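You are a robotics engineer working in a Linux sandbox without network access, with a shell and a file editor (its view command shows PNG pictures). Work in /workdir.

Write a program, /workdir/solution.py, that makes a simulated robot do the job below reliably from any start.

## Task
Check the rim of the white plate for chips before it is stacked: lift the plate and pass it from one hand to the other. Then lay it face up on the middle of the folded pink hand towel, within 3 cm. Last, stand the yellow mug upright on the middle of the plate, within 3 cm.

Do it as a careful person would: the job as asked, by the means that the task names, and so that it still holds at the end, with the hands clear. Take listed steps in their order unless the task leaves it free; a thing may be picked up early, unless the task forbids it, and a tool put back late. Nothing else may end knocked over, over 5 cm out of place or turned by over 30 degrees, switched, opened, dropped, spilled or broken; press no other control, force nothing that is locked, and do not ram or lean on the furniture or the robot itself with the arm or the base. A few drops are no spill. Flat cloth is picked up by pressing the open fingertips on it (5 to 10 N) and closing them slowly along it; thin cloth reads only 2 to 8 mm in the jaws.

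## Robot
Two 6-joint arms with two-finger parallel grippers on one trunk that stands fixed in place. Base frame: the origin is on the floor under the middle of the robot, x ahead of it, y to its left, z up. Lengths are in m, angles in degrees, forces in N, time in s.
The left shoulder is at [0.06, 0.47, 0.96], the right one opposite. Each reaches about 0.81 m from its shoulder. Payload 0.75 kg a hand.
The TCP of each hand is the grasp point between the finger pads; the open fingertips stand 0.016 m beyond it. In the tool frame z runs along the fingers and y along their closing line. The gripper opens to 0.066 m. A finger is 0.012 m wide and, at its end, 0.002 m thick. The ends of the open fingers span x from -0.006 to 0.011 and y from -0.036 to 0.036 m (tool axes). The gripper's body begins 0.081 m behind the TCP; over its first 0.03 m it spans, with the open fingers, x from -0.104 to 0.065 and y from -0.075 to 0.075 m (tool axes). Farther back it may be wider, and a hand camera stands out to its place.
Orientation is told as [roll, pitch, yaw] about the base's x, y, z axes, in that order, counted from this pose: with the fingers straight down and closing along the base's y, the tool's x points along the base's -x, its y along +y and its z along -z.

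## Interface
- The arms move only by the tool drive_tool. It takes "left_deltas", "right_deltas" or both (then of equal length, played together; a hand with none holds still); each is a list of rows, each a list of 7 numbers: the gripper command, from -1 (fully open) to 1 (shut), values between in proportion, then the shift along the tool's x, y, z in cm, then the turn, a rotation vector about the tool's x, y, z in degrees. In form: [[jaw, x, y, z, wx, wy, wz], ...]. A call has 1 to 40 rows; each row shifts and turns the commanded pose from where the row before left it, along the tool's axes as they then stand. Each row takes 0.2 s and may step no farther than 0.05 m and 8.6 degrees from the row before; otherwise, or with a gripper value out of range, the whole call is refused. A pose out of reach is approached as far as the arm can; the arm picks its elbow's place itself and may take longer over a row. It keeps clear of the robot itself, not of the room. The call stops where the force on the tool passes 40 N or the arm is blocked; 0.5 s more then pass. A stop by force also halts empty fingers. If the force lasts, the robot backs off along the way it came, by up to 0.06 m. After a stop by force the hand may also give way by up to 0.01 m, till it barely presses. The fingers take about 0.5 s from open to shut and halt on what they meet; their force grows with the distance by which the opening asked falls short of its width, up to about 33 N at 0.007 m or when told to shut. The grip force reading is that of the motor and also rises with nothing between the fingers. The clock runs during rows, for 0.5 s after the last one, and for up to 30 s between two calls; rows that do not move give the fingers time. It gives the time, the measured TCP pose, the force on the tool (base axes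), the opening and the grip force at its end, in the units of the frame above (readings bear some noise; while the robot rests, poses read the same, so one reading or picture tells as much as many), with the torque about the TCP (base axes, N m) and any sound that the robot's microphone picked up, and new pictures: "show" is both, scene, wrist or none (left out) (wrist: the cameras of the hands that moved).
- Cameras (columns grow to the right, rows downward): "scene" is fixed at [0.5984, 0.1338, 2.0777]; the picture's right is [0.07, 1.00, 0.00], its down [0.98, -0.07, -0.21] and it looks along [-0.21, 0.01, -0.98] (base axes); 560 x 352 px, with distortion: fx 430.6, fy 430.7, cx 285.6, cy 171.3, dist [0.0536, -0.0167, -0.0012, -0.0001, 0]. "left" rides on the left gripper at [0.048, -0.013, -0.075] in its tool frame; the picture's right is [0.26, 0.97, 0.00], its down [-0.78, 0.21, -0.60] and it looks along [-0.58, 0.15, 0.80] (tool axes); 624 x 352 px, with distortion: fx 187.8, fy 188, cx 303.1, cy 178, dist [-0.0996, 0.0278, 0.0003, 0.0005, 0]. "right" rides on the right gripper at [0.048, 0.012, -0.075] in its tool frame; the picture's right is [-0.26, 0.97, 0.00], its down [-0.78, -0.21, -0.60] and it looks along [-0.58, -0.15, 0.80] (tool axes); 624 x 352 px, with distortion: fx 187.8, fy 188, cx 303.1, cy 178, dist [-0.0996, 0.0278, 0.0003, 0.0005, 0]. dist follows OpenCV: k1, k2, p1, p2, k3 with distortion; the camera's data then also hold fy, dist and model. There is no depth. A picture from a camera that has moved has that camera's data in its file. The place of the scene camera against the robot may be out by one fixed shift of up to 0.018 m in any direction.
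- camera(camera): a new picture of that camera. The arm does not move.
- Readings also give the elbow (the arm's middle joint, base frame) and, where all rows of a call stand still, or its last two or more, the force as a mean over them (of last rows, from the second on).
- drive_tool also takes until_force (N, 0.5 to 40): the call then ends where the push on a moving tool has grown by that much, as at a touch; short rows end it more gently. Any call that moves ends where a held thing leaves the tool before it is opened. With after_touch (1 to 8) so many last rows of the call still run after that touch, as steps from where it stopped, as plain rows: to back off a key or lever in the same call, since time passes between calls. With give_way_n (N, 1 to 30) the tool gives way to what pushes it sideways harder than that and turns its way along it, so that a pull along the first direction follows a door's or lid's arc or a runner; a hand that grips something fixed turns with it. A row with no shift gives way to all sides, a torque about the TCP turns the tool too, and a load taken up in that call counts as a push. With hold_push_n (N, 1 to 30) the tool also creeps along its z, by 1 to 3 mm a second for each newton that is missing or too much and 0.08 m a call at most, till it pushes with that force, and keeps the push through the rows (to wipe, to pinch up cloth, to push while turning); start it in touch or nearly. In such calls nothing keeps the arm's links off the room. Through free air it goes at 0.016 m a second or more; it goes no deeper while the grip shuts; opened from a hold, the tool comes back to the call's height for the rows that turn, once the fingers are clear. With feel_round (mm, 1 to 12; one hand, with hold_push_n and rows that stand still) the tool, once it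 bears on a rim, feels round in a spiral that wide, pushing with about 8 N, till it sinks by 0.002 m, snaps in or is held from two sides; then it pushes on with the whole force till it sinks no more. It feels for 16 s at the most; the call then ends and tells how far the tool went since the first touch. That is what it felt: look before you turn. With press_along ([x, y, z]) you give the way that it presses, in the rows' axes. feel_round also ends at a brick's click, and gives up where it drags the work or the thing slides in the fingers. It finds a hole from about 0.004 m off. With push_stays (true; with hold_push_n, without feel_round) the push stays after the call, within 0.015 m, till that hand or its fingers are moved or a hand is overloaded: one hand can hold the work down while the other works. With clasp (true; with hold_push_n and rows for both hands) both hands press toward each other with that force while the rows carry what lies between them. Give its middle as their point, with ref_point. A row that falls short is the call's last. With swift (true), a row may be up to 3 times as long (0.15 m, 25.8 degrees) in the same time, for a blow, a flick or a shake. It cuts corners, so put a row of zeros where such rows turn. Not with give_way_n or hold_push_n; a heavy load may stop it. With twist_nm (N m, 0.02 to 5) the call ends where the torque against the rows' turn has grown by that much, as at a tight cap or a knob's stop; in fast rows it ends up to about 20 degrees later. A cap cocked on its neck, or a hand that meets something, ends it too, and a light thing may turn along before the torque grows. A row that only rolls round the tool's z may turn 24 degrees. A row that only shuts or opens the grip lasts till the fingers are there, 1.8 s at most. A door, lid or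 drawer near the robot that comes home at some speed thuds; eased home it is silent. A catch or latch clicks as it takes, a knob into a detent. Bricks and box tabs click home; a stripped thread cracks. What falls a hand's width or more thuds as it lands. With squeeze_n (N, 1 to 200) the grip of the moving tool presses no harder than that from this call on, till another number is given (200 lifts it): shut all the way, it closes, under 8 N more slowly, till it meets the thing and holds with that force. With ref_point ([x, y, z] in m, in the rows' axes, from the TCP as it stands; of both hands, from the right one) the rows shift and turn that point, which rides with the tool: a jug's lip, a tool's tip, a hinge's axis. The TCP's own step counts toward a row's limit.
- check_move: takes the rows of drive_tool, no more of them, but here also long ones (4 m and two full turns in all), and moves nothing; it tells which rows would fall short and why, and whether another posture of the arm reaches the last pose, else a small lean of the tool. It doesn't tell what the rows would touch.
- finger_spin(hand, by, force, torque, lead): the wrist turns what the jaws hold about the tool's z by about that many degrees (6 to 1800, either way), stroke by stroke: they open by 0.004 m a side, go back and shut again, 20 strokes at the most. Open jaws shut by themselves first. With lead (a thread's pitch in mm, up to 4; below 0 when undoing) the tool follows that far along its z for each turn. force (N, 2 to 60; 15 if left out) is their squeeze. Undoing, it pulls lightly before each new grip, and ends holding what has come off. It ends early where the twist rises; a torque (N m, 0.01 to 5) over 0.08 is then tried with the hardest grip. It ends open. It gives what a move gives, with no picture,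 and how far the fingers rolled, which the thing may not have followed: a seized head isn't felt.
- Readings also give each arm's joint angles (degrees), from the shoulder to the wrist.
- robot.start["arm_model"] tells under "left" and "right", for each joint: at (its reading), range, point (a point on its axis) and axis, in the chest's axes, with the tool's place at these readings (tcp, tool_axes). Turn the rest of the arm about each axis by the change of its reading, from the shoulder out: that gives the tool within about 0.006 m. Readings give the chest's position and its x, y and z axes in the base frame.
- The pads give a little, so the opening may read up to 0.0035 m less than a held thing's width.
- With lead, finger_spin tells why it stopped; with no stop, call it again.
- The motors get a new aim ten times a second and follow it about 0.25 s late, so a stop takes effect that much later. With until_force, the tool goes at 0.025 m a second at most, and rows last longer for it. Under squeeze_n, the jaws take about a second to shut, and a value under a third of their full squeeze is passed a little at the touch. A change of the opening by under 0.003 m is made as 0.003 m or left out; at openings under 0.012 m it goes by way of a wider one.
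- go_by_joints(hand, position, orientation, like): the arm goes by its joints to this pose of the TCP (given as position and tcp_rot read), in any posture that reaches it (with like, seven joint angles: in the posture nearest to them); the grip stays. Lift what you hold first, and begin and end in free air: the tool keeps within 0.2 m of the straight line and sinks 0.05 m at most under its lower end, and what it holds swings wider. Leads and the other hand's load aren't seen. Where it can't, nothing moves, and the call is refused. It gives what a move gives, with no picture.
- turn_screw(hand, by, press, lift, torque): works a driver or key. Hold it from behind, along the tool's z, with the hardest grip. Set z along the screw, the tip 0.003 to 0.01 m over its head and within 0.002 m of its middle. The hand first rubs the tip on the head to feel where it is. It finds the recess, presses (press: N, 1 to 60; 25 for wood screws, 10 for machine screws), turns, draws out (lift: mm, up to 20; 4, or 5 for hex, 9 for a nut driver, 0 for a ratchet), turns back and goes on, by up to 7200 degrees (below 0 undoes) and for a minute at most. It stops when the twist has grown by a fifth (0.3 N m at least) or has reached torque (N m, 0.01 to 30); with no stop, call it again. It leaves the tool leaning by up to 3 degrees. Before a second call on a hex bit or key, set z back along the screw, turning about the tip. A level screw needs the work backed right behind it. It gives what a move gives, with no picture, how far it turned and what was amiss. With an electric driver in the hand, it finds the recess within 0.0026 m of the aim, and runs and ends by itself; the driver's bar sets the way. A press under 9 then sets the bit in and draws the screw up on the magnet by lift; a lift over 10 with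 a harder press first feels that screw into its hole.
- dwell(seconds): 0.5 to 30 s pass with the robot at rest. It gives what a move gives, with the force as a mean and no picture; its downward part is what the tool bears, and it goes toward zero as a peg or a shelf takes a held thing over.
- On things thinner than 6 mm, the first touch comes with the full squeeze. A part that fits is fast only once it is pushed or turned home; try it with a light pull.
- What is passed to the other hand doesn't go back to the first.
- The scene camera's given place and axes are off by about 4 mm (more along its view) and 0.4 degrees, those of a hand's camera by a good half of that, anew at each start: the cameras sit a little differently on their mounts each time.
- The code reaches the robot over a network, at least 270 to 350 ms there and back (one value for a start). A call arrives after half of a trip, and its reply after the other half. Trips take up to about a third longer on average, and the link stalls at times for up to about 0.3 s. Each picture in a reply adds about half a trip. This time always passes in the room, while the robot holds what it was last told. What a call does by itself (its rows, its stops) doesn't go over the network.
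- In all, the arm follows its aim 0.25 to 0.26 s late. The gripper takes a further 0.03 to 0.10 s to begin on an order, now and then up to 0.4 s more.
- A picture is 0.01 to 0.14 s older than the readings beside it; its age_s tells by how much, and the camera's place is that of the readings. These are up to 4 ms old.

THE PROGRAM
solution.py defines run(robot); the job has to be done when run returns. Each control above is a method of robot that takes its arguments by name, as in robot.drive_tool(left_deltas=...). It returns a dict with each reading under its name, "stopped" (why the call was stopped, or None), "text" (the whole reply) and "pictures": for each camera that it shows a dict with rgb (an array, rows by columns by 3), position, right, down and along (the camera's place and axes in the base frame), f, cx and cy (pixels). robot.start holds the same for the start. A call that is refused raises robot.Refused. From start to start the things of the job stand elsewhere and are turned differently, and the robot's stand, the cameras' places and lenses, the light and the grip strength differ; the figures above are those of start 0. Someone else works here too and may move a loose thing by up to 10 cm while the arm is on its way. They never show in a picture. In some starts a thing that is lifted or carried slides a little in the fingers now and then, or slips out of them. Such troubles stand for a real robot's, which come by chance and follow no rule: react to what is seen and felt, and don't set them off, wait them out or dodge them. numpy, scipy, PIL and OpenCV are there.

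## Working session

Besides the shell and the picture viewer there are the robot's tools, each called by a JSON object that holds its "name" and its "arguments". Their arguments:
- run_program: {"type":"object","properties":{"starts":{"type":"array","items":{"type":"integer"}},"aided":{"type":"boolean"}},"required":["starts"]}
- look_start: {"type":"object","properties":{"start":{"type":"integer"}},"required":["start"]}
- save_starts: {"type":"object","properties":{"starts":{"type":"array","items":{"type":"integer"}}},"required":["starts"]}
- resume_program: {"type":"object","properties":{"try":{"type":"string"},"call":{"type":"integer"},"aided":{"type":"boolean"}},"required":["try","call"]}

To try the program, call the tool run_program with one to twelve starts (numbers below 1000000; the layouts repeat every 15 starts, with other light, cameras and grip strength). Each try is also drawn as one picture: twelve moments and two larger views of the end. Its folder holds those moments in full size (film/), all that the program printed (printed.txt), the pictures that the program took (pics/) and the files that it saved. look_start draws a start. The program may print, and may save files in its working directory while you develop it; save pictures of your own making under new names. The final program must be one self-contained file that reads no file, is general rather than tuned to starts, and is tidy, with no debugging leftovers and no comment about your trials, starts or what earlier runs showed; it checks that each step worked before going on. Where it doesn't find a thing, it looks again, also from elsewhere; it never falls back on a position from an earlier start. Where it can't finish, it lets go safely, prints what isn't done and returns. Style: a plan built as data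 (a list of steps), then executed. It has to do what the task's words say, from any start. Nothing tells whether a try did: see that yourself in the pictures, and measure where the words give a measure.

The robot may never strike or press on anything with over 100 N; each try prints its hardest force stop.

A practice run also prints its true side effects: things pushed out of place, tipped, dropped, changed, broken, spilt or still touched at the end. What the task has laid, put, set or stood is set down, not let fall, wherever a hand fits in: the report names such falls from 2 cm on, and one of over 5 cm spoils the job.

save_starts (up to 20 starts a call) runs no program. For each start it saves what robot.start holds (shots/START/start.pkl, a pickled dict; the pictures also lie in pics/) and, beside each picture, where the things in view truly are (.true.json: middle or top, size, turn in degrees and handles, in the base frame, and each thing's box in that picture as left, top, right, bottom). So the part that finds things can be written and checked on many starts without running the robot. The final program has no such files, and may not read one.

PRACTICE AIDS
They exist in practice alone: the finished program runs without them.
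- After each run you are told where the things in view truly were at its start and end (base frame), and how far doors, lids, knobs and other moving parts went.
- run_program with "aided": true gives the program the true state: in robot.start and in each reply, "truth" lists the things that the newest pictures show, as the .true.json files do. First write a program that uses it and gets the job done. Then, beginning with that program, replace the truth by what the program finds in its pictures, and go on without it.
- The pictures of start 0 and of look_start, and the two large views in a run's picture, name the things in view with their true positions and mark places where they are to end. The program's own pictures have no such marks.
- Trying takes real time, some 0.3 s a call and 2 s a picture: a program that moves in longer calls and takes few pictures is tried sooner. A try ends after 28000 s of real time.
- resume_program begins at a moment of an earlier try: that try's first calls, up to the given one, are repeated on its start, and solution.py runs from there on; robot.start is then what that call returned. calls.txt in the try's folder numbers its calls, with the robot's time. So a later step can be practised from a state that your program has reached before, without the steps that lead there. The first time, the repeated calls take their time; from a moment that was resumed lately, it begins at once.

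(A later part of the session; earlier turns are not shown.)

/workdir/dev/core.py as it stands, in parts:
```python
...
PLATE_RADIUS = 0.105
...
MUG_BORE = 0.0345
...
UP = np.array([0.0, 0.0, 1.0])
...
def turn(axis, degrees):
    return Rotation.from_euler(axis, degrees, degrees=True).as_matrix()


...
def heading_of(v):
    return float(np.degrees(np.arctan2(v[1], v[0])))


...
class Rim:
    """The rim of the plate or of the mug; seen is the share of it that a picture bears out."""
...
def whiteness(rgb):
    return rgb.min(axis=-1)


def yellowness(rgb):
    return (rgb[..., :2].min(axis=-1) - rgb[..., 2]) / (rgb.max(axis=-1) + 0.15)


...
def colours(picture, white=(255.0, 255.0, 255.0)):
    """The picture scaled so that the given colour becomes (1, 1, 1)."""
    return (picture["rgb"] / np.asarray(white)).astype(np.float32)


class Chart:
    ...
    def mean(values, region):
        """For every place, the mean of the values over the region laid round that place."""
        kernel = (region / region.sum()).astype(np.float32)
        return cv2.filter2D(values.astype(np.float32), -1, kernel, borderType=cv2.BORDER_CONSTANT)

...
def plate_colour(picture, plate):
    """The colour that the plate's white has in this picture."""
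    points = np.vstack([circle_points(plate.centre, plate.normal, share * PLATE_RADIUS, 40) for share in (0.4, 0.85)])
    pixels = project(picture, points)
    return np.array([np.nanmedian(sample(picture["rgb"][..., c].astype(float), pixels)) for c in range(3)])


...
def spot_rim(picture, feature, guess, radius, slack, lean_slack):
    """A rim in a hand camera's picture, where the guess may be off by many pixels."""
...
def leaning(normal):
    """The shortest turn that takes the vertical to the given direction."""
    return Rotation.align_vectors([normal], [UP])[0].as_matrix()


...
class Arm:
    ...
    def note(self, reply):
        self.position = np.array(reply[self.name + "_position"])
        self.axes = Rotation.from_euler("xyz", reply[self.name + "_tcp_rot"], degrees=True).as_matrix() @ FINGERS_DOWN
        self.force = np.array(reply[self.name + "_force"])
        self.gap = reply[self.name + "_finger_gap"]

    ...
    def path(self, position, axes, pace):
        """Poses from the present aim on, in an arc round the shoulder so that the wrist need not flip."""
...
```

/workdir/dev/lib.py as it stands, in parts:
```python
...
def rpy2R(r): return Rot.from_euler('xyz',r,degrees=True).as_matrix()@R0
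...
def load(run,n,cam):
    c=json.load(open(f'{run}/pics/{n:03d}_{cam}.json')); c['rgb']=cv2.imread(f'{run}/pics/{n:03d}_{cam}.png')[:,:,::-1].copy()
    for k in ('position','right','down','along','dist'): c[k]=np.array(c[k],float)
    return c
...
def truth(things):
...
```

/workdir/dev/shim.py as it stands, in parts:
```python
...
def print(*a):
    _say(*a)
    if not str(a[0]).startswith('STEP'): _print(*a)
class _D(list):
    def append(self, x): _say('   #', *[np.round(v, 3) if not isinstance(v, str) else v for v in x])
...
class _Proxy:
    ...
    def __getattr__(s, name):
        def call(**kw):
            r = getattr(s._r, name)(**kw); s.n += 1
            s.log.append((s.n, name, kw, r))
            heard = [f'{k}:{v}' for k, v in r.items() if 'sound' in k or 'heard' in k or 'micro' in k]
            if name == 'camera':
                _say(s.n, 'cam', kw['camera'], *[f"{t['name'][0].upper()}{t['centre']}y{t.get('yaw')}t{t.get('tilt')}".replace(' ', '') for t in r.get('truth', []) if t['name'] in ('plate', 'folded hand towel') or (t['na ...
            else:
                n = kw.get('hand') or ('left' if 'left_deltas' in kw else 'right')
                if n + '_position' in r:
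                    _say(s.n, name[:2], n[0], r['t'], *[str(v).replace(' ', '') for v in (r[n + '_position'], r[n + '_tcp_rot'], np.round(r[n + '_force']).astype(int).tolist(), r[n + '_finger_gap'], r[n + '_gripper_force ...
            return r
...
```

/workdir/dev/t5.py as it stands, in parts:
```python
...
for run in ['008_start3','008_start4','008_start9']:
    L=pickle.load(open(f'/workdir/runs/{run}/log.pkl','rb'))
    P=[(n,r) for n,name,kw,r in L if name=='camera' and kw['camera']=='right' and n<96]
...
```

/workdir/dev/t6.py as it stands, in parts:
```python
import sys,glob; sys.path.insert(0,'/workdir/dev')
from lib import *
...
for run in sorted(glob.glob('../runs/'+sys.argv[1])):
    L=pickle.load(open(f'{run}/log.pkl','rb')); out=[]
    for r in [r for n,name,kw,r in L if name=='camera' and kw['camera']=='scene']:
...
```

```bash
cd /workdir/dev; cat > summ.py <<'EOF'
import sys,glob,re; sys.path.insert(0,'/workdir/dev')
from lib import *
from core import turn, heading_of
for run in sorted(glob.glob('/workdir/runs/'+sys.argv[1]),key=lambda s:(s.split('_')[0],int(re.sub(r'\D','',s.split('start')[1])))):
    L=pickle.load(open(f'{run}/log.pkl','rb')); tr=open(f'{run}/trace.txt').read()
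    Ts=[truth(r['truth']) for n,name,kw,r in L if name=='camera' and 'truth' in r]
    out=[run.split('/')[-1]]
    if Ts:
        T=Ts[-1]; Z=turn('z',-heading_of(T['towel']-[.06,-.47,0])); f=lambda v:str(np.round((Z@v)[:2]*1e3).astype(int)).replace('  ',' ')
        out+=['P',f(T['plate']-T['towel'])]
        if 'mug' in T: out+=['axis',f(T['mug']-T['plate']),'box',f(T['mugbox']-T['plate'])]
        out+=['tw',f(T['towel']-Ts[0]['towel']),'ptilt',max(t['ptilt'] for t in Ts),'mtilt',max(t.get('mtilt',0) for t in Ts)]
        mv=max(np.linalg.norm(t['mug']-Ts[0]['mug']) for t in Ts if 'mug' in t and t['mug'][2]<.96)
        if mv>.01: out+=[f'MUGMOVED{mv:.2f}']
    out+=['seen',*[m[1:4] for m in re.findall(r'# spot(?:mug)? .* (\S+)\n',tr)]]
    for a in ('left','right'):
        g=[r[a+'_finger_gap']*1e3 for n,name,kw,r in L if name!='camera' and r[a+'_gripper_force']>10]
        if g: out+=[f'{a[0]}gap{min(g):.1f}-{max(g):.1f}']
    out+=['Fmax',int(max(np.linalg.norm(r[a+'_force']) for n,name,kw,r in L if name!='camera' for a in ('left','right')))]
    out+=[f"STOP@{n}" for n,name,kw,r in L if r.get('stopped')]+[f"{r['heard']}@{n}" for n,name,kw,r in L if r.get('heard')]
    print(*out)
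EOF
python summ.py '0[01][09]_*'; cd ..; sed -n '/STEP stand/,/STEP lift/p' runs/010_start18/trace.txt | cut -c1-200 | head -40; grep -B3 -A3 stopped runs/010_start25/trace.txt | cut -c1-300
```

```text
009_start0 P [2 3] axis [-653 -216] box [-656 -235] tw [0 0] ptilt 5 mtilt 37 MUGMOVED0.94 seen .94 .72 .68 .80 .69 .63 .83 .78 lgap4.8-5.0 rgap0.0-4.8 Fmax 18 STOP@59 thud, thud@60
009_start5 P [ 3 16] axis [-6 13] box [-17 -3] tw [0 0] ptilt 4 mtilt 3 seen .93 .6 .60 .86 .75 .60 .70 .60 .47 lgap5.9-6.7 rgap3.8-4.9 Fmax 28
009_start6 P [5 0] axis [4 7] box [ 0 -12] tw [0 0] ptilt 7 mtilt 2 seen .75 .68 .62 .64 .75 .75 .6 .58 .89 .79 .47 lgap4.6-5.1 rgap4.6-5.4 Fmax 30
009_start7 P [ 7 -2] axis [-273 -212] box [-284 -228] tw [0 0] ptilt 8 mtilt 0 MUGMOVED0.05 seen .79 .55 .55 .55 .71 .64 .6 .6 .78 .0 lgap5.1-5.4 rgap4.1-4.1 Fmax 17
009_start8 P [7 3] axis [7 0] box [ 1 -18] tw [1 0] ptilt 3 mtilt 3 seen .95 .56 .67 .67 .82 .68 .57 .61 .72 .72 .48 lgap3.9-4.5 rgap4.2-5.0 Fmax 28
009_start10 P [13 -1] axis [-1 12] box [-14 -2] tw [1 0] ptilt 12 mtilt 6 seen .66 .56 .58 .90 .74 .53 .54 .88 .74 .40 lgap6.5-6.6 rgap4.6-5.6 Fmax 31
009_start11 P [ 0 -1] axis [-9 5] box [-25 -7] tw [0 0] ptilt 6 mtilt 2 seen .76 .68 .64 .65 .82 .69 .60 .41 .71 .8 .29 lgap3.8-4.3 rgap4.1-6.5 Fmax 35
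009_start12 P [2 3] axis [-2 1] box [-13 -15] tw [0 0] ptilt 6 mtilt 2 seen .90 .82 .59 .71 .77 .68 .54 .50 .84 .75 .4 lgap4.0-5.3 rgap3.7-5.1 Fmax 31
009_start13 P [3 8] axis [-3 13] box [-5 -6] tw [0 0] ptilt 6 mtilt 3 seen .74 .67 .65 .65 .9 .75 .64 .85 .77 .40 lgap4.6-5.3 rgap3.6-4.3 Fmax 25
009_start14 P [3 1] axis [ 1 13] box [ 4 -6] tw [0 0] ptilt 3 mtilt 10 seen .80 .69 .61 .65 .82 .78 .61 .91 .71 .46 lgap3.7-4.8 rgap5.1-6.6 Fmax 25
010_start15 P [2 4] axis [ 0 13] box [-7 -5] tw [0 0] ptilt 3 mtilt 15 seen .86 .54 .64 .64 .71 .70 .49 .45 .85 .75 .42 lgap4.1-4.8 rgap3.9-4.5 Fmax 34
010_start16 P [ 5 -1] axis [-3 18] box [-9 0] tw [0 0] ptilt 4 mtilt 10 seen .81 .66 .68 .89 .76 .63 .76 .69 .43 lgap4.3-4.8 rgap3.7-4.8 Fmax 30
010_start17 P [ 4 12] axis [ 9 18] box [-3 3] tw [0 0] ptilt 3 mtilt 7 seen .72 .69 .66 .85 .85 .55 .58 .88 .67 .36 lgap4.0-4.2 rgap3.5-5.7 Fmax 31
010_start18 P [ 2 -1] axis [-7 27] box [-11  8] tw [0 0] ptilt 7 mtilt 7 seen .95 .72 .54 .57 .75 .69 .60 .89 .66 .42 lgap5.9-6.3 rgap3.5-4.6 Fmax 31
010_start19 P [1 8] axis [ 1 10] box [ 1 -9] tw [0 0] ptilt 3 mtilt 3 seen .76 .69 .64 .63 .82 .67 .55 .58 .8 .73 .36 lgap3.7-4.1 rgap3.7-4.8 Fmax 20
010_start20 P [14 9] axis [-1 11] box [-5 -8] tw [0 0] ptilt 16 mtilt 0 MUGMOVED0.05 seen .95 .53 .55 .83 .70 .4 .5 .93 .75 .55 lgap6.0-6.0 rgap3.9-4.4 Fmax 29
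010_start21 P [5 3] axis [-1 7] box [ -3 -12] tw [4 0] ptilt 3 mtilt 2 seen .78 .58 .61 .64 .71 .71 .52 .85 .75 .51 lgap3.8-3.8 rgap3.8-5.1 Fmax 28
010_start22 P [5 1] axis [ 4 11] box [-1 -8] tw [0 0] ptilt 5 mtilt 1 seen .67 .61 .64 .62 .87 .60 .59 .55 .8 .76 .45 lgap4.0-4.0 rgap3.7-4.7 Fmax 31
010_start23 P [-3 10] axis [5 6] box [ -1 -12] tw [9 0] ptilt 3 mtilt 3 seen .65 .58 .62 .75 .65 .6 .53 .80 .75 .47 lgap4.0-5.8 rgap5.0-5.8 Fmax 27
010_start24 P [-3 3] axis [-1 9] box [-10 -9] tw [0 0] ptilt 3 mtilt 3 seen .75 .75 .67 .77 .67 .62 .85 .71 .43 lgap3.6-3.6 rgap4.6-5.6 Fmax 34
010_start25 P [5 4] axis [ 1 13] box [-12 -1] tw [0 0] ptilt 4 mtilt 4 seen .77 .62 .65 .65 .86 .76 .59 .6 .77 .70 .48 lgap4.2-4.2 rgap3.5-4.5 Fmax 31 STOP@52
010_start26 P [-1 0] axis [1 8] box [-13 -6] tw [0 0] ptilt 4 mtilt 1 seen .71 .64 .60 .60 .72 .65 .65 .55 .85 .81 .31 lgap3.6-3.9 rgap3.6-6.7 Fmax 27
   # STEP stand the mug on the plate
61 dr r 91.3 [0.4524,-0.1212,0.9913] [2.6,-22.2,26.8] [-12,-13,-8] 0.0042 33.3 [19,80,-4,59,17] 
   # lean 6
62 dr r 93.2 [0.4536,-0.1198,1.0598] [2.3,-21.7,26.8] [-11,-10,-11] 0.0042 33.2 [19,67,-4,73,16] 
63 dr r 96.5 [0.3856,0.0356,1.0628] [3.9,-27.6,55.0] [-16,-24,-14] 0.0042 33.6 [34,44,4,74,0] 
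64 cam right P[0.456,0.056,0.923]y-120.0t0 F[0.455,0.055,0.886]y-172.0t0 M[0.424,0.002,1.028]y-72.0t7
   # spot [-2.815 -3.805 -4.985] [ 1.122 -0.946] 0.425
   # lean 15
65 dr r 98.8 [0.406,0.0674,1.0542] [5.0,-36.5,54.5] [2,4,4] 0.0042 33.0 [36,46,5,62,-1] 
   # lean 12
66 dr r 100.7 [0.4091,0.0702,1.0218] [4.7,-33.7,54.6] [-7,-10,-3] 0.0042 32.9 [39,46,4,62,-1] 
67 dr r 101.9 [0.4098,0.0712,1.0147] [4.7,-33.9,54.4] [3,5,4] 0.0042 33.5 [39,47,4,61,-1] 
68 dr r 103.1 [0.4099,0.0712,1.0088] [4.8,-33.7,54.4] [4,6,4] 0.0042 33.5 [39,48,5,60,-1] 
69 dr r 104.3 [0.4097,0.0716,1.0058] [4.8,-33.7,54.6] [3,4,4] 0.0042 32.5 [39,48,5,59,-1] 
70 dr r 105.5 [0.4095,0.0724,1.0018] [4.9,-33.9,54.6] [5,9,12] 0.0042 32.9 [39,49,5,58,-2] 
71 dr r 106.5 [0.4089,0.0727,0.9977] [4.9,-33.9,54.7] [7,11,2] 0.0046 32.7 [39,50,5,57,-2] 
72 dr r 107.6 [0.4079,0.0732,0.9978] [5.0,-34.3,54.7] [5,10,10] 0.0046 32.5 [38,51,5,56,-2] 
73 dr r 108.7 [0.4076,0.0734,0.9974] [5.0,-34.5,54.8] [-1,2,13] 0.0046 32.7 [38,52,5,56,-2] 
74 dr r 110.3 [0.4098,0.0723,0.9952] [4.6,-34.5,55.1] [4,6,6] 0.0126 0.5 [38,52,5,56,-2] 
75 dr r 112.0 [0.4097,0.071,0.9961] [4.3,-34.2,55.4] [-12,-19,-4] 0.0304 0.1 [38,52,5,56,-2] 
76 dr r 114.7 [0.4047,0.0626,1.0448] [5.9,-39.8,54.3] [7,12,-3] 0.0304 0.0 [31,56,6,53,-3] 
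77 dr r 116.9 [0.3757,0.0037,1.1124] [5.9,-40.6,54.2] [12,18,6] 0.0304 0.1 [16,68,7,56,-4] 
78 go r 119.0 [0.336,-0.4682,1.1428] [0.2,-3.8,0.3] [12,1,6] 0.0304 0.2 [-16,91,0,101,0] 
79 cam scene P[0.457,0.056,0.917]y-120.0t0 F[0.455,0.055,0.883]y-172.0t0 M[0.444,0.052,0.958]y-50.0t0
   # plate 0.51 1.0
80 cam scene P[0.457,0.056,0.917]y-120.0t0 F[0.455,0.055,0.883]y-172.0t0 M[0.444,0.052,0.958]y-50.0t0
   # plate 0.509 1.0
   # offset [-4.679 -2.091 -0.   ]
   # strayed cm2 0.0
81 cam scene P[0.457,0.056,0.917]y-120.0t0 F[0.455,0.055,0.883]y-172.0t0 M[0.444,0.052,0.958]y-50.0t0
   # mug on plate 0.979
plate 0.5 cm from the towel's middle, mug 2.8 cm from the plate's middle
stand the mug on the plate: the mug stands off the plate's middle
82 dr l 122.8 [0.3306,0.4695,1.1467] [0.0,-4.4,0.0] [-1,-1,2] 0.0661 0.0 [-18,92,0,101,0] 
83 dr r 124.3 [0.3344,-0.4692,1.1422] [0.1,-3.6,0.0] [7,2,0] 0.0304 0.0 [-16,92,0,101,0] 
   # STEP lift the mug
49 dr r 69.5 [0.3977,-0.0875,0.9346] [74.5,0.6,-51.2] [1,1,6] 0.0038 33.2 [17,127,23,-40,77] 
50 dr r 70.6 [0.398,-0.0873,0.9326] [74.9,0.9,-51.2] [-2,-1,8] 0.0038 32.6 [18,127,23,-41,77] 
51 dr r 71.6 [0.3985,-0.087,0.9307] [75.2,0.9,-51.3] [-2,0,7] 0.0038 33.1 [18,127,22,-42,78] 
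52 dr r 72.7 [0.398,-0.0862,0.9297] [75.3,0.3,-51.0] [-1,0,-2] 0.0157 0.0 [18,127,22,-42,77] stopped in row 1 (right hand): the force on the tool passed its limit at 40 N (the readings are from after the stop); the commanded pose is now the measured one
53 dr r 75.5 [0.3682,-0.1126,0.9362] [74.4,0.4,-51.1] [8,9,-9] 0.0157 0.1 [12,135,24,-43,77] 
54 dr r 77.2 [0.362,-0.1168,0.9694] [75.0,0.4,-51.2] [8,10,-9] 0.0157 0.0 [5,135,28,-38,72] 
55 dr r 79.1 [0.3625,-0.1179,1.0568] [74.1,0.0,-51.3] [0,3,-10] 0.0157 0.1 [-8,128,52,-22,46] 
```

```bash
cd /workdir; for r in 009_start10 010_start20; do sed -n '/STEP lift.*plate/,/STEP lift.*mug/p' runs/$r/trace.txt | grep -v '# plate\|strayed\|# mug\|handle' | sed 's/ F\[.*//' | awk '!/ dr / || /0\.00[0-9]+ [0-9]+\.[0-9] \[/' | cut -c1-140 | head -42; echo; done; grep -h -A1 '# miss' runs/0[01][09]_*/trace.txt | grep -v '^--' | paste - - | sed 's/# miss//; s/\[ */[/' | awk '{printf "%s %s %s %s %s | ", $6,$1,$2,$3,$11} NR%4==0{print ""}'
```

```text
STEP lift_plate
2 cam scene P[0.51,0.27,0.967]y-90.0t0
3 go l 5.2 [0.3663,0.3459,1.0452] [-75.5,0.2,68.1] [13,-5,2] 0.066 0.0 [-36,154,0,-14,90] 
4 cam scene P[0.51,0.27,0.967]y-90.0t0
5 cam left P[0.51,0.27,0.967]y-90.0t0
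   # spot [ -5.475 -27.426  16.433] [-2.571  0.126] 0.667
7 cam left P[0.51,0.27,0.967]y-90.0t0
   # spot [ 2.538 -3.66  -0.686] [-2.804  0.397] 0.567
11 cam left P[0.51,0.27,0.967]y-90.0t0
   # spot [ 2.567  6.649 -0.704] [-2.044  0.979] 0.583
   # miss [-6.968 -6.206 -2.584]
12 dr l 15.8 [0.4247,0.2929,0.973] [-77.5,-0.9,63.9] [-1,-1,-1] 0.0065 33.2 [-4,149,0,-43,89] 
13 dr l 18.8 [0.4254,0.2938,1.034] [-78.7,-1.0,64.3] [2,-2,-18] 0.0065 32.7 [-15,145,1,-28,88] 
STEP pass_plate
14 go r 22.1 [0.3635,-0.0956,1.1327] [74.5,-0.1,-39.0] [10,12,2] 0.066 0.1 [-11,116,20,0,70] 
15 dr l 25.8 [0.4042,0.1024,1.0449] [-80.3,-0.8,43.3] [-10,13,-5] 0.0065 33.0 [1,126,1,-27,88] 
16 cam scene P[0.474,0.052,1.052]y-112.0t11
17 go r 28.1 [0.3755,-0.0631,1.1209] [75.7,0.1,-38.1] [-8,-9,-1] 0.066 0.2 [-4,113,6,-4,84] 
18 cam scene P[0.474,0.052,1.052]y-112.0t11
19 cam right P[0.474,0.051,1.052]y-112.0t11
   # spot [  9.886 -24.861  13.37 ] [-5.084  5.794] 0.908
21 cam right P[0.474,0.051,1.053]y-112.0t11
   # spot [ 7.467 -3.828 -0.007] [-5.146  5.907] 0.742
24 cam right P[0.474,0.05,1.053]y-112.0t11
   # spot [-2.164 -0.068  2.697] [-5.192  6.065] 0.533
28 cam right P[0.474,0.05,1.053]y-112.0t11
   # spot [ 2.758  0.312 -0.616] [-5.285  5.807] 0.542
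   # miss [-3.27   7.934 -2.22 ]
29 dr r 41.4 [0.4311,-0.0342,1.0547] [73.1,-7.3,-40.3] [3,4,-1] 0.0054 33.3 [10,106,18,-10,66] 
33 go l 49.6 [0.3342,0.4686,1.1386] [0.0,-3.2,0.0] [3,0,-7] 0.066 0.1 [-16,92,0,101,0] 
34 dr r 51.0 [0.4292,-0.0335,1.0539] [72.6,-8.0,-39.7] [2,6,1] 0.0056 32.5 [10,106,17,-9,65] 
STEP lay_plate
35 cam scene P[0.471,0.05,1.045]y-110.0t12
   # swing -12 0.034
36 dr r 53.5 [0.383,-0.0432,1.0502] [72.2,-8.6,-48.4] [10,16,-2] 0.0056 32.6 [6,112,66,-22,23] 
37 cam scene P[0.436,0.031,1.046]y-119.0t12
   # offset [ 17.564 -33.321  -0.   ]
38 dr r 57.2 [0.4002,-0.0775,0.985] [74.1,-7.9,-48.8] [1,1,4] 0.0056 32.8 [10,123,31,-31,59] 
39 cam scene P[0.45,0.001,0.982]y-118.0t11
   # offset [ 3.336 -3.449 -0.   ]
40 dr r 59.7 [0.4077,-0.0786,0.9554] [74.1,-7.9,-48.8] [0,3,5] 0.0056 33.4 [15,123,26,-35,64] 
41 dr r 60.8 [0.4075,-0.0791,0.9515] [74.1,-8.0,-48.8] [0,2,5] 0.0056 33.1 [16,123,25,-36,65] 

   # STEP lift the plate
2 cam scene P[0.51,0.27,0.967]y-90.0t0
3 go l 5.0 [0.3689,0.325,1.0515] [-75.5,-0.1,65.0] [11,-4,2] 0.066 0.0 [-34,152,2,-14,88] 
4 cam scene P[0.51,0.27,0.967]y-90.0t0
5 cam left P[0.51,0.27,0.967]y-90.0t0
   # spot [1.267 5.228 1.7  ] [-3.387 -4.333] 0.958
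7 cam left P[0.51,0.27,0.967]y-90.0t0
   # spot [ 1.494 -7.152 -2.665] [-3.4   -4.423] 0.533
11 cam left P[0.51,0.27,0.967]y-90.0t0
   # spot [3.635 4.526 0.752] [-2.833 -3.803] 0.558
   # miss [-4.671 -5.557 -0.688]
12 dr l 15.7 [0.4292,0.2933,0.9659] [-76.1,-5.4,64.3] [-1,2,1] 0.006 26.5 [-2,148,3,-42,83] 
13 dr l 18.6 [0.4318,0.2908,1.0364] [-76.9,-5.2,64.1] [2,-1,-16] 0.006 26.2 [-15,142,4,-25,81] 
   # STEP pass the plate to the other hand
14 go r 22.0 [0.379,-0.1744,1.1374] [75.0,0.2,-47.0] [10,9,4] 0.066 0.1 [-20,124,25,1,65] 
15 dr l 26.7 [0.4425,0.0115,1.042] [-78.6,-5.4,38.8] [-10,14,-4] 0.006 26.0 [16,104,0,-19,84] 
16 cam scene P[0.5,-0.045,1.059]y-119.0t15
17 go r 29.0 [0.389,-0.1768,1.1258] [76.5,0.7,-48.6] [1,0,6] 0.066 0.1 [-19,126,4,-4,87] 
18 cam scene P[0.5,-0.045,1.059]y-119.0t15
19 cam right P[0.5,-0.046,1.06]y-119.0t15
   # spot [-3.753 19.329 10.661] [-12.176   8.915] 0.833
21 cam right P[0.5,-0.046,1.06]y-119.0t15
   # spot [ 6.116 -2.014  0.981] [-12.416   9.761] 0.708
25 cam right P[0.5,-0.047,1.06]y-119.0t15
   # spot [-4.713 -0.561  3.002] [-12.028   9.977] 0.4
29 cam right P[0.5,-0.047,1.06]y-119.0t15
   # spot [-2.725  0.974 -1.049] [-11.556   9.759] 0.5
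   # miss [-0.035  1.225 -0.684]
30 dr r 43.7 [0.4373,-0.1194,1.051] [76.6,-15.2,-46.9] [4,4,0] 0.0039 26.5 [2,121,15,-20,61] 
33 go l 50.9 [0.3338,0.4686,1.1393] [0.1,-3.2,0.1] [1,-2,-9] 0.0658 0.0 [-16,92,0,101,0] 
34 dr r 52.4 [0.4369,-0.1197,1.0508] [76.5,-15.4,-46.8] [3,3,0] 0.0041 25.8 [2,121,15,-20,61] 
   # STEP lay the plate on the towel
35 cam scene P[0.5,-0.047,1.056]y-119.0t16
   # swing -2 0.035
36 dr r 54.6 [0.4074,-0.1466,1.0491] [75.6,-15.6,-45.8] [11,13,0] 0.0041 26.2 [-5,129,13,-20,63] 
37 cam scene P[0.469,-0.073,1.053]y-118.0t16
   # offset [ 3.229  2.96  -0.   ]
38 dr r 58.0 [0.4098,-0.1432,0.9883] [77.6,-15.5,-45.9] [1,2,5] 0.0041 26.4 [5,134,6,-37,70] 
39 cam scene P[0.468,-0.065,0.995]y-117.0t16
   # offset [ 2.436  2.425 -0.   ]
40 dr r 60.5 [0.4148,-0.1407,0.9506] [76.7,-15.5,-45.7] [-10,-6,3] 0.0041 25.8 [12,134,5,-43,71] 
41 dr r 61.6 [0.4155,-0.1404,0.9482] [76.9,-15.5,-45.8] [-8,-5,3] 0.0041 26.0 [12,134,5,-43,71] 

l [-1.084 -5.671 -2.889] 0.0048 | r [-7.051 2.737 -1.949] 0.0038 | l [-6.968 -6.206 -2.584] 0.0065 | dr [-3.27 7.934 -2.22 [3,4,-1] | 
l [0.219 -3.382 0.984] 0.0038 | r [-1.655 11.631 0.833] 0.0043 | l [-0.718 -6.409 0.614] 0.004 | r [-0.273 6.845 0.186] 0.0037 | 
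l [1.52 -5.031 0.565] 0.0046 | r [0.148 5.178 -0.603] 0.0043 | l [0.379 -3.909 0.561] 0.0037 | r [0.311 5.924 -3.054] 0.0066 | 
l [-2.486 -5.039 -1.348] 0.0059 | r [0.736 4.763 -1.694] 0.0038 | l [2.118 -2.897 0.138] 0.0046 | r [-1.362 12.304 -1.777] 0.0054 | 
l [1.982 -2.382 -0.409] 0.0051 | r [-1.105 1.604 -0.411] 0.0041 | l [0.291 -2.376 0.949] 0.0039 | r [-1.293 4.952 -0.382] 0.0042 | 
l [0.022 0.351 -0.867] 0.0041 | r [1.491 13.483 -1.969] 0.0039 | l [-1.554 -5.684 -2.483] 0.0043 | r [-1.908 4.58 -2.198] 0.0037 | 
l [0.227 -1.094 -3.288] 0.004 | r [1.474 5.497 -0.918] 0.0037 | l [-2.368 -3.156 0.018] 0.0063 | r [0.698 1.386 -3.252] 0.0035 | 
l [-0.735 -2.216 0.942] 0.0037 | r [-0.876 5.099 -0.186] 0.0041 | l [-4.671 -5.557 -0.688] 0.006 | r [-0.035 1.225 -0.684] 0.0039 | 
l [1.356 -2.953 0.094] 0.0038 | r [-1.476 1.613 -0.908] 0.0051 | l [1.564 -2.812 1.061] 0.004 | r [-0.508 4.791 -1.058] 0.0037 | 
l [1.978 -2.576 -2.042] 0.0058 | r [-0.116 8.212 -1.999] 0.0054 | l [-1.193 -3.499 -0.515] 0.0036 | r [-3.34 0.677 0.346] 0.0046 | 
l [-0.685 -0.021 -0.388] 0.0042 | r [-0.234 6.537 -1.059] 0.0035 | dr [1.346 -3.211 0.94 [1,0,0] | r [0.103 9.924 -2.575] 0.0036 | 
```

```bash
cd /workdir/dev; cat > t7.py <<'EOF'
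import sys,glob; sys.path.insert(0,'/workdir/dev')
from lib import *
import core; from core import *
core.DBG=[]
np.set_printoptions(precision=0,suppress=True,linewidth=200)
E=[]
for run in sorted(glob.glob('../runs/'+sys.argv[1])):
    L=pickle.load(open(f'{run}/log.pkl','rb'))
    P=[(n,r) for n,name,kw,r in L if name=='camera' and kw['camera']=='right']
    n,r=P[-1]; T=truth(r['truth'])
    if T['mug'][2]<1: continue
    c0=P[0][1]['pictures']['right']; w=plate_colour(c0,spot_rim(c0,whiteness(colours(c0)),Rim(truth(P[0][1]['truth'])['plate'],UP),PLATE_RADIUS,.018,5))
    pose=lambda i:(np.array(L[i][3]['right_position']),rpy2R(L[i][3]['right_tcp_rot']))
    n1,r1=P[-2]; c1=r1['pictures']['right']; m1=spot_rim(c1,-yellowness(colours(c1,w)),Rim(truth(r1['truth'])['mug'],UP),MUG_BORE,.012,3)
    i=next(i for i in range(n1,n) if L[i][1]=='drive_tool' and L[i][3]['right_gripper_force']>10)
    p1,R1=pose(i); p,R=pose(n-2); g=Rim(p+R@R1.T@(m1.centre-p1),R@R1.T@m1.normal)
    c=r['pictures']['right']; Z=turn('z',-heading_of(p-[.06,-.47,0]))
    plate=spot_rim(c,whiteness(colours(c)),Rim(T['plate'],UP),PLATE_RADIUS,.012,2.5)
    m=spot_rim(c,-yellowness(colours(c,w)),g,MUG_BORE,.004,4)
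    tr=T['mug']-.047*UP-T['plate']; e=[(Z@(leaning(plate.normal).T@(k.centre-.0475*k.normal-plate.centre)-tr))*1e3 for k in (g,m)]; E.append(np.r_[e[0],e[1]])
    print(run[8:],'shift',R.T@(m.centre-g.centre)*1e3,'turn',np.degrees(R.T@np.cross(g.normal,m.normal)),round(m.seen,2),'err nominal',e[0],'refit',e[1])
print(np.mean(E,0),np.std(E,0))
EOF
python t7.py '0[01][09]_*'
```

```text
009_start10 shift [ 4.  5. -4.] turn [ 4. -2. -2.] 0.49 err nominal [-2.  1.  3.] refit [-5.  2.  5.]
009_start11 shift [ 8. -1. -3.] turn [-1. -4.  1.] 0.39 err nominal [ 7. 20.  7.] refit [ 3. 20.  6.]
009_start12 shift [ 7.  2. -0.] turn [ 1. -4. -0.] 0.51 err nominal [2. 2. 9.] refit [-2.  3.  8.]
009_start13 shift [ 6. -1.  1.] turn [-2. -3.  0.] 0.47 err nominal [ 1. -3. 12.] refit [-3. -3. 10.]
009_start14 shift [4. 1. 3.] turn [ -2. -14.   1.] 0.44 err nominal [-7. -0. 14.] refit [ 2.  2. 10.]
009_start5 shift [ 9.  2. -2.] turn [-2. -4.  0.] 0.47 err nominal [ 4. -8.  9.] refit [-2. -5.  9.]
009_start6 shift [5. 3. 1.] turn [ 1. -3. -0.] 0.57 err nominal [ 0.  1. 11.] refit [-2.  3.  9.]
009_start8 shift [4. 1. 2.] turn [-2. -2.  0.] 0.57 err nominal [ 2. -0. 13.] refit [-0.  2. 11.]
010_start15 shift [ 6. -1. -1.] turn [ 1. -9. -1.] 0.41 err nominal [-0.  0. 12.] refit [ 1. -2. 11.]
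010_start16 shift [ 6.  5. -4.] turn [ 4. -5. -2.] 0.41 err nominal [ 5. -3.  9.] refit [ 2. -1. 10.]
010_start17 shift [-1. -7. -1.] turn [ 1.  2. -0.] 0.13 err nominal [-3. -2. 33.] refit [ -4. -10.  34.]
010_start18 shift [ 6.  5. -3.] turn [ 2. -6. -1.] 0.52 err nominal [ 0. -3.  7.] refit [-1.  0.  8.]
010_start19 shift [7. 4. 2.] turn [-2. -2.  0.] 0.56 err nominal [-2. -5. 12.] refit [-7.  1. 10.]
010_start20 shift [2. 1. 1.] turn [ 3. -2. -1.] 0.56 err nominal [-2.  0. 10.] refit [-2. -2.  9.]
010_start21 shift [5. 2. 3.] turn [-0. -3.  0.] 0.45 err nominal [-5.  3. 11.] refit [-6.  5.  7.]
010_start22 shift [4. 4. 0.] turn [-1.  0.  0.] 0.58 err nominal [-6. -5. 11.] refit [-10.  -0.   9.]
010_start23 shift [4. 3. 3.] turn [-2. -3.  0.] 0.47 err nominal [-2. -2. 13.] refit [-3.  3.  9.]
010_start24 shift [4. 4. 3.] turn [-0. -7.  0.] 0.52 err nominal [-3. -2. 13.] refit [-0.  2.  9.]
010_start25 shift [ 4.  3. -1.] turn [ 2. -2. -1.] 0.46 err nominal [-1.  0.  7.] refit [-3.  1.  7.]
010_start26 shift [ 5.  2. -2.] turn [-0. -2.  0.] 0.46 err nominal [-4.  4.  9.] refit [-7.  6.  8.]
[-1. -0. 11. -2.  1. 10.] [4. 5. 6. 3. 6. 6.]
```

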